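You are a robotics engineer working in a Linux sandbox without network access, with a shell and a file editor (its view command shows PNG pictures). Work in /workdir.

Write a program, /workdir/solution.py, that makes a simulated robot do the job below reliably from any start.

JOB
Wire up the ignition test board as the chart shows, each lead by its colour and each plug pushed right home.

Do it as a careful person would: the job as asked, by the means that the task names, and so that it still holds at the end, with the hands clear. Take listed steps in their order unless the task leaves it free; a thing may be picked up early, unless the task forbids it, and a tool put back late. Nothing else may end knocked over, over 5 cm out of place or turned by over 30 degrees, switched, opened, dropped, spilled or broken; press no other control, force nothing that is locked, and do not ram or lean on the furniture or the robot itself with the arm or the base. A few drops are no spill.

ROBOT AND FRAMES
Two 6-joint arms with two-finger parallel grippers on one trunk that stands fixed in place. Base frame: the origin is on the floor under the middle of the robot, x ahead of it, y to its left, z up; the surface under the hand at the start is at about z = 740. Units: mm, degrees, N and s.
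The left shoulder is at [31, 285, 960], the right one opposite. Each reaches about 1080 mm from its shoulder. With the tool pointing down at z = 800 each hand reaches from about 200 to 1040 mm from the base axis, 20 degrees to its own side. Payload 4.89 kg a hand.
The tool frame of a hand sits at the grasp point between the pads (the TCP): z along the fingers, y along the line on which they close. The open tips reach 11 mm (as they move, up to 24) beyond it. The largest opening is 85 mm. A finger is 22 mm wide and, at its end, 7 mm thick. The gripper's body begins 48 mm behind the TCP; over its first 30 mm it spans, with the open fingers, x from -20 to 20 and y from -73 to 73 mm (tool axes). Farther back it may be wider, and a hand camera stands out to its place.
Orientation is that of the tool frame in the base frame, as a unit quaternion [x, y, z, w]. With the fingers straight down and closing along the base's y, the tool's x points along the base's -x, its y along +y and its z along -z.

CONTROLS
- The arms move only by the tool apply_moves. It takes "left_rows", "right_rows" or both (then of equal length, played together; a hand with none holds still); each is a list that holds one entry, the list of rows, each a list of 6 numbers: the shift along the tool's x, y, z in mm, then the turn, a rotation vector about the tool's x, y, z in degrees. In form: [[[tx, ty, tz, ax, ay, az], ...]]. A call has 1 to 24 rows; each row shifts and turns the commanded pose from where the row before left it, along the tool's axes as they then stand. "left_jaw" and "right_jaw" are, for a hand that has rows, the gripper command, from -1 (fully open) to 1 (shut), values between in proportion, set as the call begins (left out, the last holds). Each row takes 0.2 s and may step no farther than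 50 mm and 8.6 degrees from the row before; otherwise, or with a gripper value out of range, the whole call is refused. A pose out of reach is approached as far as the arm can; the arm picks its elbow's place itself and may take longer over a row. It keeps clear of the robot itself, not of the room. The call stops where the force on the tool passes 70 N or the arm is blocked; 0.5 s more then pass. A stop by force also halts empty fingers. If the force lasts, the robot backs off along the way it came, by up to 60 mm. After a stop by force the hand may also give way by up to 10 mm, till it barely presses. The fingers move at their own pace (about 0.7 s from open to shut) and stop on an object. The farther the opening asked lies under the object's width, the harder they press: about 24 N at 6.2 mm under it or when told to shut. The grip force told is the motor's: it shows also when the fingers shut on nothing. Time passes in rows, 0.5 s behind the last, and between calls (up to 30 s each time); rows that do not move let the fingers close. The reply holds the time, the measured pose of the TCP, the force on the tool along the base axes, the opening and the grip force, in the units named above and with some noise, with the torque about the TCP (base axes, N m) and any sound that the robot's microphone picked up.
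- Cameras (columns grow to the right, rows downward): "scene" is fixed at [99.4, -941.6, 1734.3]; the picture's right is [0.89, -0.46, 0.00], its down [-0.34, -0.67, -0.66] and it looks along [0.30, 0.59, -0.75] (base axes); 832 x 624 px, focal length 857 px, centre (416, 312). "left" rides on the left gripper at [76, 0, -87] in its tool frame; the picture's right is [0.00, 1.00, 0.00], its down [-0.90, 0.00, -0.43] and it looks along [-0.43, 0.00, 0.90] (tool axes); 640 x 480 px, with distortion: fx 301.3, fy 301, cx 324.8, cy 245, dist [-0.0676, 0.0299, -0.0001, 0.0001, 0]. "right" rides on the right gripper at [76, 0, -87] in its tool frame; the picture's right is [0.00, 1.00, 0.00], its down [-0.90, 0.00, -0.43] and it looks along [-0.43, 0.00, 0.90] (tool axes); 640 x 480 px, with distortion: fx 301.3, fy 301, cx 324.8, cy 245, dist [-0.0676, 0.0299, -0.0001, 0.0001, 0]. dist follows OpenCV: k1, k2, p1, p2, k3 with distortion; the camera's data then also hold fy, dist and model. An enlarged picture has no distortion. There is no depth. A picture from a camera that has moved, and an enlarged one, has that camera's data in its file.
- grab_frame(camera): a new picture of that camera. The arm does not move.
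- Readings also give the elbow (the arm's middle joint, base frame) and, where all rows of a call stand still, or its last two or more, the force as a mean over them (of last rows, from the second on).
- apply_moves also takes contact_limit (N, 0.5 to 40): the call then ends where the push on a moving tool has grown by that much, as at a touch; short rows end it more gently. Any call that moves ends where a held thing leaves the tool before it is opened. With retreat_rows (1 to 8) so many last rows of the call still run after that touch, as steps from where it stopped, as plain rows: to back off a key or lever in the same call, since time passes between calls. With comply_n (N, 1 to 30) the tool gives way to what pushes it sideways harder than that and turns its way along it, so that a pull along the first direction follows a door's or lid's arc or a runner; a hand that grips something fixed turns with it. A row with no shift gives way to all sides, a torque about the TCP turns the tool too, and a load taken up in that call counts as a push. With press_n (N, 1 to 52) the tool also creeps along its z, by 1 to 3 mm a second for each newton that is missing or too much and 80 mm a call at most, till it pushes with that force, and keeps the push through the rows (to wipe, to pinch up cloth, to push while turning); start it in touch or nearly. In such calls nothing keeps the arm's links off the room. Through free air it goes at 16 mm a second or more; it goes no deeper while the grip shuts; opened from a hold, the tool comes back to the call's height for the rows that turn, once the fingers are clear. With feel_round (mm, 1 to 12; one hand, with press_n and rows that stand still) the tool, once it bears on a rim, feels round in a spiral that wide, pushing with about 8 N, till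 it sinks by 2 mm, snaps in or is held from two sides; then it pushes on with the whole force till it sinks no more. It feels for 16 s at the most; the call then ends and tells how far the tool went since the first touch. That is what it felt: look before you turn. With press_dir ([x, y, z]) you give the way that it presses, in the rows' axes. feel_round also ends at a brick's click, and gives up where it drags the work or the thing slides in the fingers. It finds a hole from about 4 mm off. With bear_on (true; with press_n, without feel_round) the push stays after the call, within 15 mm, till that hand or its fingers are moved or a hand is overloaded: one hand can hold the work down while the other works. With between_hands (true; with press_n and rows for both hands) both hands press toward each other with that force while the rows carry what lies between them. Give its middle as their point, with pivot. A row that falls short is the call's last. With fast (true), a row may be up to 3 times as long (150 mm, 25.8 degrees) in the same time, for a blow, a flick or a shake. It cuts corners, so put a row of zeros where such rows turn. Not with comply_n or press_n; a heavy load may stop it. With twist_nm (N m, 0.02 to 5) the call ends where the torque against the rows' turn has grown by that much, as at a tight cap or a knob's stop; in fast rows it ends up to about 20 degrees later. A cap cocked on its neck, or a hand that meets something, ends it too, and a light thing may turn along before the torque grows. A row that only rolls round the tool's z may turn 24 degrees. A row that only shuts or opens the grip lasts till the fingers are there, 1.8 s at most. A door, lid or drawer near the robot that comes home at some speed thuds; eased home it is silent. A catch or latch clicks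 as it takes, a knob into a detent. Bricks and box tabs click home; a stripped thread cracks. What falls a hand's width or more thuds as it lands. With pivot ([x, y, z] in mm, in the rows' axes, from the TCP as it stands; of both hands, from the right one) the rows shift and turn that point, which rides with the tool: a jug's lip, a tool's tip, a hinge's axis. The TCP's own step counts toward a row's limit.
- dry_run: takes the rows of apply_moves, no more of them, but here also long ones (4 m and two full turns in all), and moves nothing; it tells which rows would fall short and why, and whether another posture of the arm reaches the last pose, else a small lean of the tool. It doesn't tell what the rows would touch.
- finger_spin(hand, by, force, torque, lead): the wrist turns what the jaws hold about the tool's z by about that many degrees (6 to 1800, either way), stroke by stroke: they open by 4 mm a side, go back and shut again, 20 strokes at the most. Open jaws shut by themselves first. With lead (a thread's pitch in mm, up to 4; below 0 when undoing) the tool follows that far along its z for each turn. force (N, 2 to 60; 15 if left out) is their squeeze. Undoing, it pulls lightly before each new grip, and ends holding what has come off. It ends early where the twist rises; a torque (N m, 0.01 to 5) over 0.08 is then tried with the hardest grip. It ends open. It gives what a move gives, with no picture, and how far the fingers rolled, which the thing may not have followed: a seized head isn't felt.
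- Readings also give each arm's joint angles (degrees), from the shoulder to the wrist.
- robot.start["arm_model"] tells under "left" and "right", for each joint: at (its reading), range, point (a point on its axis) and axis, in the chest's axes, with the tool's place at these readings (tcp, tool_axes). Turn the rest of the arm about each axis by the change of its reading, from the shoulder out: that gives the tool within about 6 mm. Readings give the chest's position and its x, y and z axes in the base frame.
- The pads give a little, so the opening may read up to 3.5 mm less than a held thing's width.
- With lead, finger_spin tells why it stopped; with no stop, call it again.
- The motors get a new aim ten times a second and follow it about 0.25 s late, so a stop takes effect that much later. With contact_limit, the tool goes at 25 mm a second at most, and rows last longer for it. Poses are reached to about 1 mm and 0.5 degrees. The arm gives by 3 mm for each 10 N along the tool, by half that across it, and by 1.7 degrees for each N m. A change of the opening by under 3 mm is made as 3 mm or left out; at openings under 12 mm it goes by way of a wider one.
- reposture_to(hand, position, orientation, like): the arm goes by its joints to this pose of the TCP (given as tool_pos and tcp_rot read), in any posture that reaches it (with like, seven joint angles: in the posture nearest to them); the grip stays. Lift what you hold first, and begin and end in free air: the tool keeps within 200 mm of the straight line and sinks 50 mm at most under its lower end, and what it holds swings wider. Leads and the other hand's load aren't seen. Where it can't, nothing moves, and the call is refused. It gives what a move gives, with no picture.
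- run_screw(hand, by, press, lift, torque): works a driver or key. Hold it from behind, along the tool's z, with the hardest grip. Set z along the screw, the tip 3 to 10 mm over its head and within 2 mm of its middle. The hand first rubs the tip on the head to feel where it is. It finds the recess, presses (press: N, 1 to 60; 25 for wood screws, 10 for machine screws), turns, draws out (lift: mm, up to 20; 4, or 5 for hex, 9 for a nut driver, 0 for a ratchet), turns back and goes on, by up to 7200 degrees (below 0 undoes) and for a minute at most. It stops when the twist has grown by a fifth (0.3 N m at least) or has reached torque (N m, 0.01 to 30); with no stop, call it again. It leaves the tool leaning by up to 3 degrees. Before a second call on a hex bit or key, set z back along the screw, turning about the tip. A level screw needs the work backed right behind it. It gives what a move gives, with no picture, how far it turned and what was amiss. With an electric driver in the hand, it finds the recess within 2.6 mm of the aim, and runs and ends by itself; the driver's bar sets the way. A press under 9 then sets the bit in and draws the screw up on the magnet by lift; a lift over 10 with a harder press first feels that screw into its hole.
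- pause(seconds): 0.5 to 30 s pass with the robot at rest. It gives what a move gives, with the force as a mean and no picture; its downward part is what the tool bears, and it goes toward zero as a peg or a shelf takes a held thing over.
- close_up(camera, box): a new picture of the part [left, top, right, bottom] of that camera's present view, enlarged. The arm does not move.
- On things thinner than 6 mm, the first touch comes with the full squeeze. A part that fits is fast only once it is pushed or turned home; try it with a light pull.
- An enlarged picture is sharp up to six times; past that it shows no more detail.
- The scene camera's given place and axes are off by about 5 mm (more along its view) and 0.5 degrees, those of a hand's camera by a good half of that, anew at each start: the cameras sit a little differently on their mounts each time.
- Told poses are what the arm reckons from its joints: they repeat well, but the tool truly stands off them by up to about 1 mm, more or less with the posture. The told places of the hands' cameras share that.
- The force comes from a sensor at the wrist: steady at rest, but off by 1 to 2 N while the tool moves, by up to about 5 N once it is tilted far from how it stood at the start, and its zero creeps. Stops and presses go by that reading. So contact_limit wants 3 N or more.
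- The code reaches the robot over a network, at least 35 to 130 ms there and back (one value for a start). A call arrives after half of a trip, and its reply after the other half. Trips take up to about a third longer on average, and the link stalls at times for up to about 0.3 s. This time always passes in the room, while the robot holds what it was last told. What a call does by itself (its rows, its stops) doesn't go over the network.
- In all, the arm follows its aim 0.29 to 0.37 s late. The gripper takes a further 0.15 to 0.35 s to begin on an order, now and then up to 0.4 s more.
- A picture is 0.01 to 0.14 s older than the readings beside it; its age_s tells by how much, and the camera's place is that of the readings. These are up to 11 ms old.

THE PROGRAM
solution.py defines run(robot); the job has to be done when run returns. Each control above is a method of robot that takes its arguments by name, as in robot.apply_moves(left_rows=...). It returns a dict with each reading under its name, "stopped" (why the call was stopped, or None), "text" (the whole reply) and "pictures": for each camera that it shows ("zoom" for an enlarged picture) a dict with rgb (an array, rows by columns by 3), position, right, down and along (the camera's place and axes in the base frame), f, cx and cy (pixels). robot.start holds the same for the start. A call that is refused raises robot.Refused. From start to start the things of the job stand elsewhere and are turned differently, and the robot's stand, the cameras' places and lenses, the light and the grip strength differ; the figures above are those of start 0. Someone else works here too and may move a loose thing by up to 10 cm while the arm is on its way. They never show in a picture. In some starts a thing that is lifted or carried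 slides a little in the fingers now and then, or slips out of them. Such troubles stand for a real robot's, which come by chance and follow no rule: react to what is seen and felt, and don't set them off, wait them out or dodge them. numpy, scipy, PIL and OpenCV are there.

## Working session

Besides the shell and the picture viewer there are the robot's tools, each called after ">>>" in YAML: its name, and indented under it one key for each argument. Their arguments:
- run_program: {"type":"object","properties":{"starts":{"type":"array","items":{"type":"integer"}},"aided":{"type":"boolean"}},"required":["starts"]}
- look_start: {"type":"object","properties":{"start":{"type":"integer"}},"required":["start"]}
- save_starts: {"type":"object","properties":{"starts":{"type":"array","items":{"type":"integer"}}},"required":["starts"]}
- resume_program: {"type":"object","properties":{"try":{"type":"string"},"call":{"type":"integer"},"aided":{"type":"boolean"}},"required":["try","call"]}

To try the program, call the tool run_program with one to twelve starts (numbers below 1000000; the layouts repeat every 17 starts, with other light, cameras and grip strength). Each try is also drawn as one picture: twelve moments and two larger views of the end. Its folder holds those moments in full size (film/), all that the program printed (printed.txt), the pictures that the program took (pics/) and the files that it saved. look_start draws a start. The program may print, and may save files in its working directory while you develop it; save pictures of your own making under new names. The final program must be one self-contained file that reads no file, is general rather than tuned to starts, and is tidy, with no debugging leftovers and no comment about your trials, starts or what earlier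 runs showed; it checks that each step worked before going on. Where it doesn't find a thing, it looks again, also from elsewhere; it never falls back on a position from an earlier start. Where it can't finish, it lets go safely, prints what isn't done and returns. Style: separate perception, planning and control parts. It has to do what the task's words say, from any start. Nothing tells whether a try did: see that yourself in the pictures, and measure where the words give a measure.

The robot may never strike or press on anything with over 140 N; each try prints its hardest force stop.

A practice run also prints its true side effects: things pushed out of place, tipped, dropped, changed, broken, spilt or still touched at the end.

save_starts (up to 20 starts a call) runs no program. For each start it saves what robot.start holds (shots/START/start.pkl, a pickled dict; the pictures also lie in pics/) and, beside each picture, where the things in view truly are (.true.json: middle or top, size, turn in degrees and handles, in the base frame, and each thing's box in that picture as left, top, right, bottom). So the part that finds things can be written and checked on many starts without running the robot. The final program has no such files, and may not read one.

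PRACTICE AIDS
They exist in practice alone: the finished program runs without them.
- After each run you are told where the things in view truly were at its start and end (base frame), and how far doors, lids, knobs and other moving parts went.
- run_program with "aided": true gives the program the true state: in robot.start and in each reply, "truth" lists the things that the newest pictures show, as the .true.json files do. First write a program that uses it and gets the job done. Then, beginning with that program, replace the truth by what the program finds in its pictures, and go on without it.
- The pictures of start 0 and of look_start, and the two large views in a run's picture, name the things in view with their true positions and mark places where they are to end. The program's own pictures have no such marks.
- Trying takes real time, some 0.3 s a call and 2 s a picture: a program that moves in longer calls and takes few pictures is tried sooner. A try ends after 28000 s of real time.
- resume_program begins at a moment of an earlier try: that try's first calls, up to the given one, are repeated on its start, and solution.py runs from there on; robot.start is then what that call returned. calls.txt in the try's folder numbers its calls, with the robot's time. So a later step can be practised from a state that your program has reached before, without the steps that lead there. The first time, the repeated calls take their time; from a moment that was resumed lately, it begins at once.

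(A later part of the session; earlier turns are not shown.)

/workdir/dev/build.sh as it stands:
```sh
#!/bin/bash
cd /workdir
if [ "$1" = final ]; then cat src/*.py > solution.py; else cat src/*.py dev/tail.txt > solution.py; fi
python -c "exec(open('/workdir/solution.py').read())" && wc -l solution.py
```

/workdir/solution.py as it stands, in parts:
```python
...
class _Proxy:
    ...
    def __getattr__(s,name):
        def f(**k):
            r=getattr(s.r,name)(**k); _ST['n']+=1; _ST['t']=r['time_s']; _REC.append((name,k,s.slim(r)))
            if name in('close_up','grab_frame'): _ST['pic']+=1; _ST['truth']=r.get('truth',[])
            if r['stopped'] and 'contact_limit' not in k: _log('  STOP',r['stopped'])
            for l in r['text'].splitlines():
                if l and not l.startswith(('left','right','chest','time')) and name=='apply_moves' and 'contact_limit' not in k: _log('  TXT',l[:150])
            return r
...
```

>>> run_program:
  starts: [0]
  aided: true

```text
start 0: the program ran to its end; ended at 2 s after 2 calls; force stops 0; side effects: none; picture: runs/007_start0/film.png
truly, at the start (base frame, mm): yellow lead middle [470.0, 137.0, 742.0]; yellow plug middle [470.0, 297.0, 746.0], turned 180.0 degrees; yellow plug middle [469.0, -23.0, 746.0], turned 180.0 degrees; black lead middle [412.0, 112.0, 742.0]; black plug middle [420.0, 271.0, 746.0], turned 177.0 degrees; black plug middle [404.0, -48.0, 746.0], turned 177.0 degrees; blue lead middle [359.0, 59.0, 742.0]; blue plug middle [379.0, 218.0, 746.0], turned 173.0 degrees; blue plug middle [340.0, -99.0, 746.0], turned 173.0 degrees; green lead middle [447.0, -297.0, 742.0]; green plug middle [466.0, -138.0, 746.0], turned 173.0 degrees; green plug middle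 [428.0, -456.0, 746.0], turned 173.0 degrees; red lead middle [396.0, -298.0, 742.0]; red plug middle [416.0, -139.0, 746.0], turned 173.0 degrees; red plug middle [375.0, -456.0, 746.0], turned 173.0 degrees; wiring chart middle [818.0, -119.0, 873.0], turned -94.0 degrees
truly, at the end (base frame, mm): yellow lead middle [470.0, 137.0, 742.0]; yellow plug middle [470.0, 297.0, 746.0], turned 180.0 degrees; yellow plug middle [469.0, -23.0, 746.0], turned 180.0 degrees; black lead middle [412.0, 112.0, 742.0]; black plug middle [420.0, 271.0, 746.0], turned 177.0 degrees; black plug middle [404.0, -48.0, 746.0], turned 177.0 degrees; blue lead middle [359.0, 59.0, 742.0]; blue plug middle [379.0, 218.0, 746.0], turned 173.0 degrees; blue plug middle [340.0, -99.0, 746.0], turned 173.0 degrees; green lead middle [447.0, -297.0, 742.0]; green plug middle [466.0, -138.0, 746.0], turned 173.0 degrees; green plug middle [428.0, -456.0, 746.0], turned 173.0 degrees; red lead middle [396.0, -298.0, 742.0]; red plug middle [416.0, -139.0, 746.0], turned 173.0 degrees; red plug middle [375.0, -456.0, 746.0], turned 173.0 degrees; wiring chart middle [818.0, -119.0, 873.0], turned -94.0 degrees
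ine 1321, in find_board
    views.append(hand.look())
                 ~~~~~~~~~^^
  File "solution.py", line 1061, in look
    view = View(self.call("grab_frame", camera=self.name)["pictures"][self.name], self.name, self.mount)
                ~~~~~~~~~^^^^^^^^^^^^^^^^^^^^^^^^^^^^^^^^
  File "solution.py", line 1015, in call
    reply = getattr(self.robot, control)(**arguments)
  File "solution.py", line 1533, in f
    r=getattr(s.r,name)(**k); _ST['n']+=1; _ST['t']=r['time_s']; _REC.append((name,k,s.slim(r)))
                                                    ~^^^^^^^^^^
KeyError: 'time_s'

[2 t2 p0] cpu 0 T 0 S 0
```

```bash
cd /workdir && wc -l src/*.py && sed -i "s/_ST\['t'\]=r\['time_s'\]/_ST['t']=r.get('time_s',_ST['t'])/; s/if r\['stopped'\] and/if r.get('stopped') and/" dev/tail.txt && dev/build.sh
```

```text
   74 src/a_head.py
  142 src/b_view.py
  126 src/c_board.py
  261 src/d_leads.py
  211 src/e_motion.py
  165 src/f_plans.py
  133 src/g_control.py
  408 src/h_job.py
 1520 total
1589 solution.py
```

>>> run_program:
  starts: [0]
  aided: true

```text
start 0: the program ran to its end; ended at 1603 s after 1097 calls; force stops 1, the hardest at 70 N; side effects: none; picture: runs/008_start0/film.png
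truly, at the start (base frame, mm): yellow lead middle [470.0, 137.0, 742.0]; yellow plug middle [470.0, 297.0, 746.0], turned 180.0 degrees; yellow plug middle [469.0, -23.0, 746.0], turned 180.0 degrees; black lead middle [412.0, 112.0, 742.0]; black plug middle [420.0, 271.0, 746.0], turned 177.0 degrees; black plug middle [404.0, -48.0, 746.0], turned 177.0 degrees; blue lead middle [359.0, 59.0, 742.0]; blue plug middle [379.0, 218.0, 746.0], turned 173.0 degrees; blue plug middle [340.0, -99.0, 746.0], turned 173.0 degrees; green lead middle [447.0, -297.0, 742.0]; green plug middle [466.0, -138.0, 746.0], turned 173.0 degrees; green plug middle [428.0, -456.0, 746.0], turned 173.0 degrees; red lead middle [396.0, -298.0, 742.0]; red plug middle [416.0, -139.0, 746.0], turned 173.0 degrees; red plug middle [375.0, -456.0, 746.0], turned 173.0 degrees; wiring chart middle [818.0, -119.0, 873.0], turned -94.0 degrees
truly, at the end (base frame, mm): yellow lead middle [604.0, 204.0, 875.0]; yellow plug middle [581.0, 250.0, 791.0], turned -12.0 degrees; yellow plug middle [581.0, 165.0, 791.0], turned -174.0 degrees; black lead middle [423.0, 54.0, 742.0]; black plug middle [416.0, 214.0, 746.0], turned 2.0 degrees; black plug middle [424.0, -106.0, 746.0], turned 179.0 degrees; blue lead middle [582.0, -7.0, 811.0]; blue plug middle [581.0, -80.0, 793.0], turned 6.0 degrees; blue plug middle [581.0, 85.0, 791.0], turned -144.0 degrees; green lead middle [562.0, -200.0, 825.0]; green plug middle [581.0, -210.0, 791.0], turned 0.0 degrees; green plug middle [581.0, -120.0, 791.0], turned 152.0 degrees; red lead middle [584.0, -269.0, 826.0]; red plug middle [581.0, -355.0, 791.0], turned 17.0 degrees; red plug middle [581.0, -250.0, 791.0], turned -179.0 degrees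; scrap tray middle [545.0, 625.0, 754.0], turned -90.0 degrees
Not done: no black plug in CDI KEY; no black plug in SWITCH OFF
[1097 t1603 p385] cpu 125 T 35 S 5
```

```bash
cd /workdir; ls runs/008_start0 | head; grep -v "ends\|old " runs/008_start0/log.txt | cut -c1-200 | head -150
```

```text
calls.txt
film
film.png
log.txt
pics
printed.txt
rec.pkl
solution.py
[24 t31 p12] board True Board(origin=array([579.5, 250.4, 784.3]), yaw=np.float64(0.24183605633355207)) [(array([ 0.9, -0.6, -7.7]), array([ 0. ,  0.1, -0.4])), (array([-0.3, -0.6, -2.2]), array([-0.2
[30 t48 p15] TRANSFER red [ 701.  -204.9    6. ] yaw-97 tilt-1 s0.65 REGULATOR DC cost0.20 right 45
[33 t60 p16]   track red [ 376.5 -450.3  746.3] yaw-97 tilt1 s0.82 d [-1.1  1.2  0. ]  err[ 0.7 -0.2  0.2] truetilt0
[35 t62 p17]   track red [ 376.6 -450.2  746.4] yaw-97 tilt1 s0.85 d [0.1 0.  0.1]  err[ 0.9 -0.2  0.2] truetilt0
[38 t66 p18]   track red [ 376.7 -450.4  746.4] yaw-97 tilt1 s0.82 d [ 0.1 -0.1  0. ]  err[ 0.9 -0.3  0.3] truetilt0
[40 t68 p18]   pick (array([-2.8,  0. , 24. ]), 45) open 12.5 grip 24.1 z 765.6
[48 t83 p20]   held red [ 582.6 -249.1  825.9] yaw-179 tilt89 s0.76 d [ 1.1  0.3 -0.8] dtip [ 0.5  0.2 -0.8]  err[ 0.5 -0.1 -1.1] truetilt89
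[53 t87 p22]   held red [ 582.4 -249.4  812.1] yaw-62 tilt90 s0.77 d [-0.1 -0.2  0.5] dtip [-0.1 -0.2  0.5]  err[ 0.4  0.5 -0.9] truetilt89
[58 t90 p24]   held red [ 581.7 -248.7  810.6] yaw-56 tilt90 s0.78 d [-0.   0.1 -0.5] dtip [ 0.   0.1 -0.5]  err[ 0.7  0.3 -0.4] truetilt90
[63 t94 p26]   held red [ 582.2 -249.9  811.7] yaw-74 tilt90 s0.78 d [0.  0.1 0. ] dtip [0.  0.1 0. ]  err[ 1.2  0.1 -0.3] truetilt90
[68 t97 p28]   held red [ 582.  -250.   812.5] yaw-82 tilt90 s0.78 d [-0. -0. -0.] dtip [-0.1 -0.1 -0. ]  err[ 1.1  0.  -0.5] truetilt90
[68 t97 p28]   line_up True miss [ 0.4 -0.5  4.2] offs {'right': array([0.1, 0.2, 0.2]), 'left': array([ 0.7,  0.4, -0.8])} watch -110 43
[72 t105 p28]   TXT heard: snap
[72 t105 p28]   push True -1.2/0 4.1/7 7.8/15 12.1/14* F [-1.5  1.1 13.5]
[77 t109 p30]   standing red -0.25  err[0.6 0.4 0.3] truetilt89
[79 t116 p30] TRANSFER -> True
[85 t123 p33] TRANSFER red [ 376.3 -153.7    7.4] yaw169 tilt8 s0.58 BATTERY PLUS cost0.00 right 45
[87 t130 p34]   track red [ 428.1 -125.8  747.8] yaw166 tilt11 s0.77 d [0.7 0.8 0.1]  err[ 0.4  0.6 -0.4] truetilt12
[89 t132 p35]   track red [ 427.9 -126.2  747.9] yaw166 tilt12 s0.81 d [-0.2 -0.3  0.1]  err[ 0.2  0.2 -0.4] truetilt12
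[92 t135 p36]   track red [ 428.1 -126.1  748.6] yaw166 tilt12 s0.79 d [0.1 0.1 0.8]  err[0.4 0.3 0.3] truetilt12
[94 t138 p36]   pick (array([-1.3,  0. , 21.5]), 45) open 12.1 grip 23.7 z 767.4
[101 t151 p38]   held red [ 583.4 -354.8  824.9] yaw151 tilt89 s0.69 d [ 1.7  0.2 -1.1] dtip [ 1.3  0.4 -1.1]  err[ 1.3  0.2 -0.1] truetilt89
[106 t155 p40]   held red [ 582.  -354.9  812.1] yaw-135 tilt90 s0.70 d [-0.   0.2  0. ] dtip [-0.  -0.1  0. ]  err[ 1.   0.  -0.9] truetilt90
[106 t155 p40]   line_up True miss [-0.1 -0.4  3.8] offs {'right': array([ 0.1, -0. ,  0.2]), 'left': array([ 1.1,  0.4, -0.7])} watch -98 43
[110 t162 p40]   TXT heard: snap
[110 t162 p40]   push True -1.9/1 3.8/6 7.6/15 11.6/12* F [-1.2 -0.8 11.6]
[115 t166 p42]   standing red -0.25  err[1.1 0.4 0.3] truetilt90
[117 t173 p42] TRANSFER -> True
[118 t176 p42]   nogo right [ 504.9 -224.8  960.9] 0 -10 at [ 510.1 -225.9  884.5]
[119 t177 p42]   nogo right [ 504.9 -224.8  960.9] 0 -10 at [ 510.  -226.   884.5]
[120 t179 p42]   nogo right [ 422.7 -299.8  973.3] 0 10 at [ 427.6 -300.6  896.6]
[121 t180 p42]   nogo right [ 422.7 -299.8  973.3] 0 10 at [ 427.7 -300.5  896.5]
[122 t182 p42]   nogo right [ 504.9 -374.8  960.9] 0 -10 at [ 510.4 -376.1  884.3]
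[123 t184 p42]   nogo right [ 504.9 -374.8  960.9] 0 -10 at [ 509.9 -375.9  884.2]
[123 t184 p42]   nogo left [ 504.9 -224.8  960.9] 0 -10 at [ 379.3  520.3 1030.4]
[125 t187 p42]   nogo right [ 380. -520. 1030.] 0 0 at [ 384.9 -520.4  953.4]
[129 t194 p44]   nogo left [ 504.9 -374.8  960.9] 0 -10 at [ 424.  -298.9  974.9]
[130 t196 p44]   nogo right [ 380. -520. 1030.] 0 0 at [ 384.9 -520.6  953.3]
[130 t196 p44]   nogo left [ 504.9 -374.8  960.9] 0 -10 at [ 424.1 -298.8  974.8]
[130 t196 p44] TRANSFER black [ 339.8 -290.     6. ] yaw96 tilt-0 s0.33 CDI KEY cost0.29 left 45
[131 t200 p44]   nogo right [ 380. -520. 1030.] 0 0 at [ 384.9 -520.6  953.3]
[133 t205 p45]   track black [288.6 -91.7 746.2] yaw45 tilt-0 s0.12 d [-2.4 -1.1  0. ]  err[-111.2  -39.5    0.3] truetilt0
[133 t205 p45]   pick None open 50.3 grip 0.0 z 826.9
[135 t209 p45] TRANSFER -> False
[135 t209 p45]   nogo right [503.9  10.7 960.9] 0 -10 at [ 385.1 -520.5  953.3]
[137 t217 p45]   nogo right [503.9  10.7 960.9] 0 -10 at [509.    9.5 884.9]
[138 t219 p45]   nogo right [421.7 -64.3 973.3] 0 10 at [426.8 -65.8 897. ]
[139 t220 p45]   nogo right [421.7 -64.3 973.3] 0 10 at [427.  -65.7 897. ]
[140 t222 p45]   nogo right [ 503.9 -139.3  960.9] 0 -10 at [ 509.1 -141.   883.9]
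[141 t224 p45]   nogo right [ 503.9 -139.3  960.9] 0 -10 at [ 509.2 -140.5  884.3]
[141 t224 p45]   nogo left [503.9  10.7 960.9] 0 -10 at [ 379.2  520.8 1030. ]
[143 t228 p45]   nogo right [ 380. -520. 1030.] 0 0 at [ 384.8 -520.6  953.2]
[149 t236 p48] TRANSFER blue [ 344.  -241.6    6. ] yaw-96 tilt-1 s0.67 CDI PULSE cost0.24 left 45
[150 t241 p48]   nogo right [ 380. -520. 1030.] 0 0 at [ 384.8 -521.1  953.2]
[152 t246 p49]   track blue [338.8 -93.6 746.3] yaw-96 tilt0 s0.80 d [-0.5  1.   0. ]  err[-1.8 -0.6  0.2] truetilt0
[154 t247 p50]   track blue [338.8 -93.6 746.3] yaw-97 tilt0 s0.79 d [-0.   0.   0.1]  err[-1.9 -0.6  0.3] truetilt0
[157 t251 p51]   track blue [339.  -93.8 746.4] yaw-97 tilt1 s0.83 d [ 0.2 -0.2  0.1]  err[-1.7 -0.7  0.4] truetilt0
[159 t253 p51]   pick (array([-2.1,  0. , 25.9]), 45) open 12.5 grip 24.3 z 766.4
[165 t268 p51]   nogo right [625.6 -37.6 956.1] 110 43 at [631.4 -38.8 879.7]
[165 t268 p51]   line_up False miss [-0.6  0.7 17.6] offs {} watch 110 43
[169 t273 p51]   nogo right [646.2 -27.9 956.1] 120 43 at [651.5 -28.9 878.9]
[169 t273 p51]   line_up False miss [ 0.   0.4 17.7] offs {} watch 120 43
[173 t278 p51]   nogo right [599.  -44.4 956.1] 98 43 at [604.7 -45.4 879.4]
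[173 t278 p51]   line_up False miss [ 0.6 -0.5 18.5] offs {} watch 98 43
[177 t283 p51]   nogo right [638.7   2.6 976.5] 125 33 at [643.9   1.6 899.6]
[177 t283 p51]   line_up False miss [ 0.6  0.2 18.3] offs {} watch 125 33
[181 t289 p51]   nogo right [543.4 -54.4 944.1] 75 48 at [548.8 -55.  867.3]
[181 t289 p51]   line_up False miss [ 0.   0.5 18.3] offs {} watch 75 48
[185 t295 p51]   nogo right [580.6   0.1 984.6] 90 28 at [586.2  -0.7 907.6]
[185 t295 p51]   line_up False miss [-0.4  0.1 18. ] offs {} watch 90 28
[187 t300 p51]   nogo right [ 380. -520. 1030.] 0 0 at [ 384.7 -520.9  953.1]
[192 t311 p51]   LAY_DOWN
[192 t311 p51] TRANSFER -> False
[199 t323 p54]   nogo right [ 380. -520. 1030.] 0 0 at [ 384.7 -521.2  953.2]
[207 t342 p54] SHIFT blue [ 180.5 -145.5  -18.9] open 16 to [ 250.9 -221.7  -18.2] yaw-31>81 cost0.82
[213 t349 p57] TRANSFER blue [ 284.2 -225.2    5.8] yaw-92 tilt-0 s0.63 CDI PULSE cost0.23 left 45
[214 t355 p57]   nogo right [ 380. -520. 1030.] 0 0 at [ 384.6 -520.7  953.2]
[216 t359 p58]   track blue [353.8 -33.5 746.2] yaw-92 tilt1 s0.81 d [-1.6  1.2  0.1]  err[-2.4 -0.5  0.1] truetilt0
[218 t361 p59]   track blue [354.3 -33.6 746.2] yaw-92 tilt1 s0.80 d [ 0.5 -0.1  0.1]  err[-1.9 -0.6  0.1] truetilt0
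[221 t364 p60]   track blue [354.5 -33.5 746.3] yaw-92 tilt1 s0.83 d [0.2 0.1 0.1]  err[-1.8 -0.5  0.2] truetilt0
[223 t367 p60]   pick (array([-2.4,  0. , 24.7]), 45) open 12.5 grip 24.8 z 765.7
[229 t381 p60]   nogo right [625.6 -37.6 956.1] 110 43 at [628.3 -37.1 880. ]
[229 t381 p60]   line_up False miss [ 0.5  0.2 17.7] offs {} watch 110 43
[233 t386 p60]   nogo right [646.2 -27.9 956.1] 120 43 at [649.  -27.6 880. ]
[233 t386 p60]   line_up False miss [-0.6  0.1 18.8] offs {} watch 120 43
[237 t391 p60]   nogo right [599.  -44.4 956.1] 98 43 at [601.7 -44.  880.3]
[237 t391 p60]   line_up False miss [-0.4  0.2 18.5] offs {} watch 98 43
[241 t397 p60]   nogo right [638.7   2.6 976.5] 125 33 at [640.8   3.2 900.5]
[241 t397 p60]   line_up False miss [ 0.8 -0.2 18.5] offs {} watch 125 33
[245 t403 p60]   nogo right [543.4 -54.4 944.1] 75 48 at [546.2 -54.  867.7]
[245 t403 p60]   line_up False miss [ 0.8 -0.4 18.1] offs {} watch 75 48
[249 t408 p60]   nogo right [580.6   0.1 984.6] 90 28 at [583.3   0.1 908.1]
[249 t408 p60]   line_up False miss [ 0.7 -0.2 17.9] offs {} watch 90 28
[251 t413 p60]   nogo right [ 380. -520. 1030.] 0 0 at [ 384.7 -520.2  953.2]
[256 t425 p60]   LAY_DOWN
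[256 t425 p60] TRANSFER -> False
[262 t431 p63] TRANSFER black [ 175.4 -288.1    8.5] yaw91 tilt-11 s0.61 CDI KEY cost0.56 left 45
[263 t436 p63]   nogo right [ 380. -520. 1030.] 0 0 at [ 385.  -520.3  952.9]
[265 t440 p64]   track black [288.2  72.6 748.8] yaw91 tilt-11 s0.17 d [-3.9 -1.2  0. ]  err[-115.8  121.4    3.9] truetilt0
[265 t440 p64]   pick None open 49.9 grip 0.0 z 824.5
[267 t444 p64] TRANSFER -> False
[274 t457 p67]   nogo right [ 380. -520. 1030.] 0 0 at [ 384.9 -520.3  952.9]
[282 t475 p67] SHIFT black [ 287.  -176.6  -20.6] open 25 to [ 347.  -158.   -18.6] yaw86>124 cost0.76
[288 t483 p70] TRANSFER blue [  55.1 -140.3    6.3] yaw140 tilt-3 s0.57 CDI PULSE cost2.16 left 45
[289 t489 p70]   nogo right [ 380. -520. 1030.] 0 0 at [ 384.9 -520.7  952.9]
[291 t492 p71]   track blue [440.7 195.  746.7] yaw139 tilt-3 s0.72 d [1.2 0.3 0.1]  err[-0.8  1.   1. ] truetilt0
[293 t494 p72]   track blue [440.9 194.6 746.9] yaw139 tilt-2 s0.71 d [ 0.2 -0.4  0.2]  err[-0.6  0.6  1.2] truetilt0
[296 t497 p73]   track blue [441.  194.3 747.1] yaw139 tilt-2 s0.73 d [ 0.1 -0.3  0.2]  err[-0.5  0.3  1.4] truetilt0
[298 t500 p73]   pick (array([-2.7,  0. , 25. ]), 45) open 12.5 grip 23.9 z 766.0
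[303 t512 p73]   nogo right [625.6 -37.6 956.1] 110 43 at [629.4 -37.4 881.2]
[303 t512 p73]   line_up False miss [-0.3  0.1 18.5] offs {} watch 110 43
[307 t517 p73]   nogo right [646.2 -27.9 956.1] 120 43 at [649.5 -27.3 881. ]
[307 t517 p73]   line_up False miss [-0.2 -0.1 17.4] offs {} watch 120 43
[311 t522 p73]   nogo right [599.  -44.4 956.1] 98 43 at [602.6 -43.5 881.7]
[311 t522 p73]   line_up False miss [-0.2 -0.1 18.4] offs {} watch 98 43
[315 t528 p73]   nogo right [638.7   2.6 976.5] 125 33 at [641.8   3.4 901.6]
[315 t528 p73]   line_up False miss [-0.4 -0.2 18.4] offs {} watch 125 33
[319 t534 p73]   nogo right [543.4 -54.4 944.1] 75 48 at [547.  -53.8 868.9]
[319 t534 p73]   line_up False miss [-0.2  0.3 17.5] offs {} watch 75 48
[323 t539 p73]   nogo right [580.6   0.1 984.6] 90 28 at [584.4   0.9 909.4]
[323 t539 p73]   line_up False miss [ 0.1  0.1 18.1] offs {} watch 90 28
[325 t544 p73]   nogo right [ 380. -520. 1030.] 0 0 at [ 384.6 -520.   952.9]
[330 t556 p73]   LAY_DOWN
[330 t556 p73] TRANSFER -> False
[330 t556 p73]   nogo right [504.1 -40.6 960.9] 0 -10 at [ 384.6 -519.9  953. ]
[332 t563 p73]   nogo right [504.1 -40.6 960.9] 0 -10 at [507.5 -39.5 885.7]
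[333 t565 p73]   nogo right [ 421.9 -115.6  973.3] 0 10 at [ 425.  -115.   897.5]
[334 t566 p73]   nogo right [ 421.9 -115.6  973.3] 0 10 at [ 425.1 -114.9  897.4]
[335 t568 p73]   nogo right [ 504.1 -190.6  960.9] 0 -10 at [ 508.1 -189.6  885.4]
[336 t570 p73]   nogo right [ 504.1 -190.6  960.9] 0 -10 at [ 507.9 -189.5  885.5]
[336 t570 p73]   nogo left [504.1 -40.6 960.9] 0 -10 at [ 379.1  520.4 1029.4]
[338 t574 p73]   nogo right [ 380. -520. 1030.] 0 0 at [ 384.2 -519.7  952.5]
[344 t582 p76] TRANSFER green [ 393.2 -116.6    6.2] yaw82 tilt2 s0.54 REGULATOR AC cost0.79 right 45
[346 t595 p76]   STOP stopped in row 20 (right hand): the force on the tool passed its limit at 70 N (the readings are from after the stop); the commanded pose is now the measured one
[346 t595 p76]   TXT stops so far: 1, the hardest at 70 N
[346 t595 p76]   TXT stopped in row 20 (right hand): the force on the tool passed its limit at 70 N (the readings are from after the stop); the commanded pose is now the m
[346 t595 p76]   nogo right [ 462.4 -157.8  826.6] -98 -43 at [ 466.6 -156.   762.8]
[347 t598 p76]   TXT stops so far: 1, the hardest at 70 N
[347 t598 p76] TRANSFER -> False
[348 t602 p76]   TXT stops so far: 1, the hardest at 70 N
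[350 t604 p77]   TXT stops so far: 1, the hardest at 70 N
[352 t606 p78]   TXT stops so far: 1, the hardest at 70 N
[353 t606 p79] TRANSFER green [ 393.2 -115.4    5.8] yaw81 tilt0 s0.50 REGULATOR AC cost0.81 right 45
[354 t615 p79]   TXT stops so far: 1, the hardest at 70 N
[355 t615 p80]   track green [ 466.1 -143.7  746.1] yaw83 tilt1 s0.76 d [ 0.4 -0.4  0. ]  err[ 0.8  0.2 -0. ] truetilt0
[356 t616 p80]   TXT stops so far: 1, the hardest at 70 N
[357 t616 p81]   track green [ 465.8 -143.7  746.1] yaw83 tilt1 s0.83 d [-0.3  0.1  0. ]  err[ 0.5  0.3 -0. ] truetilt0
[358 t618 p81]   TXT stops so far: 1, the hardest at 70 N
[360 t620 p82]   track green [ 466.1 -143.7  746.2] yaw83 tilt1 s0.79 d [ 0.3 -0.   0.1]  err[0.8 0.3 0.1] truetilt0
[361 t621 p82]   TXT stops so far: 1, the hardest at 70 N
```

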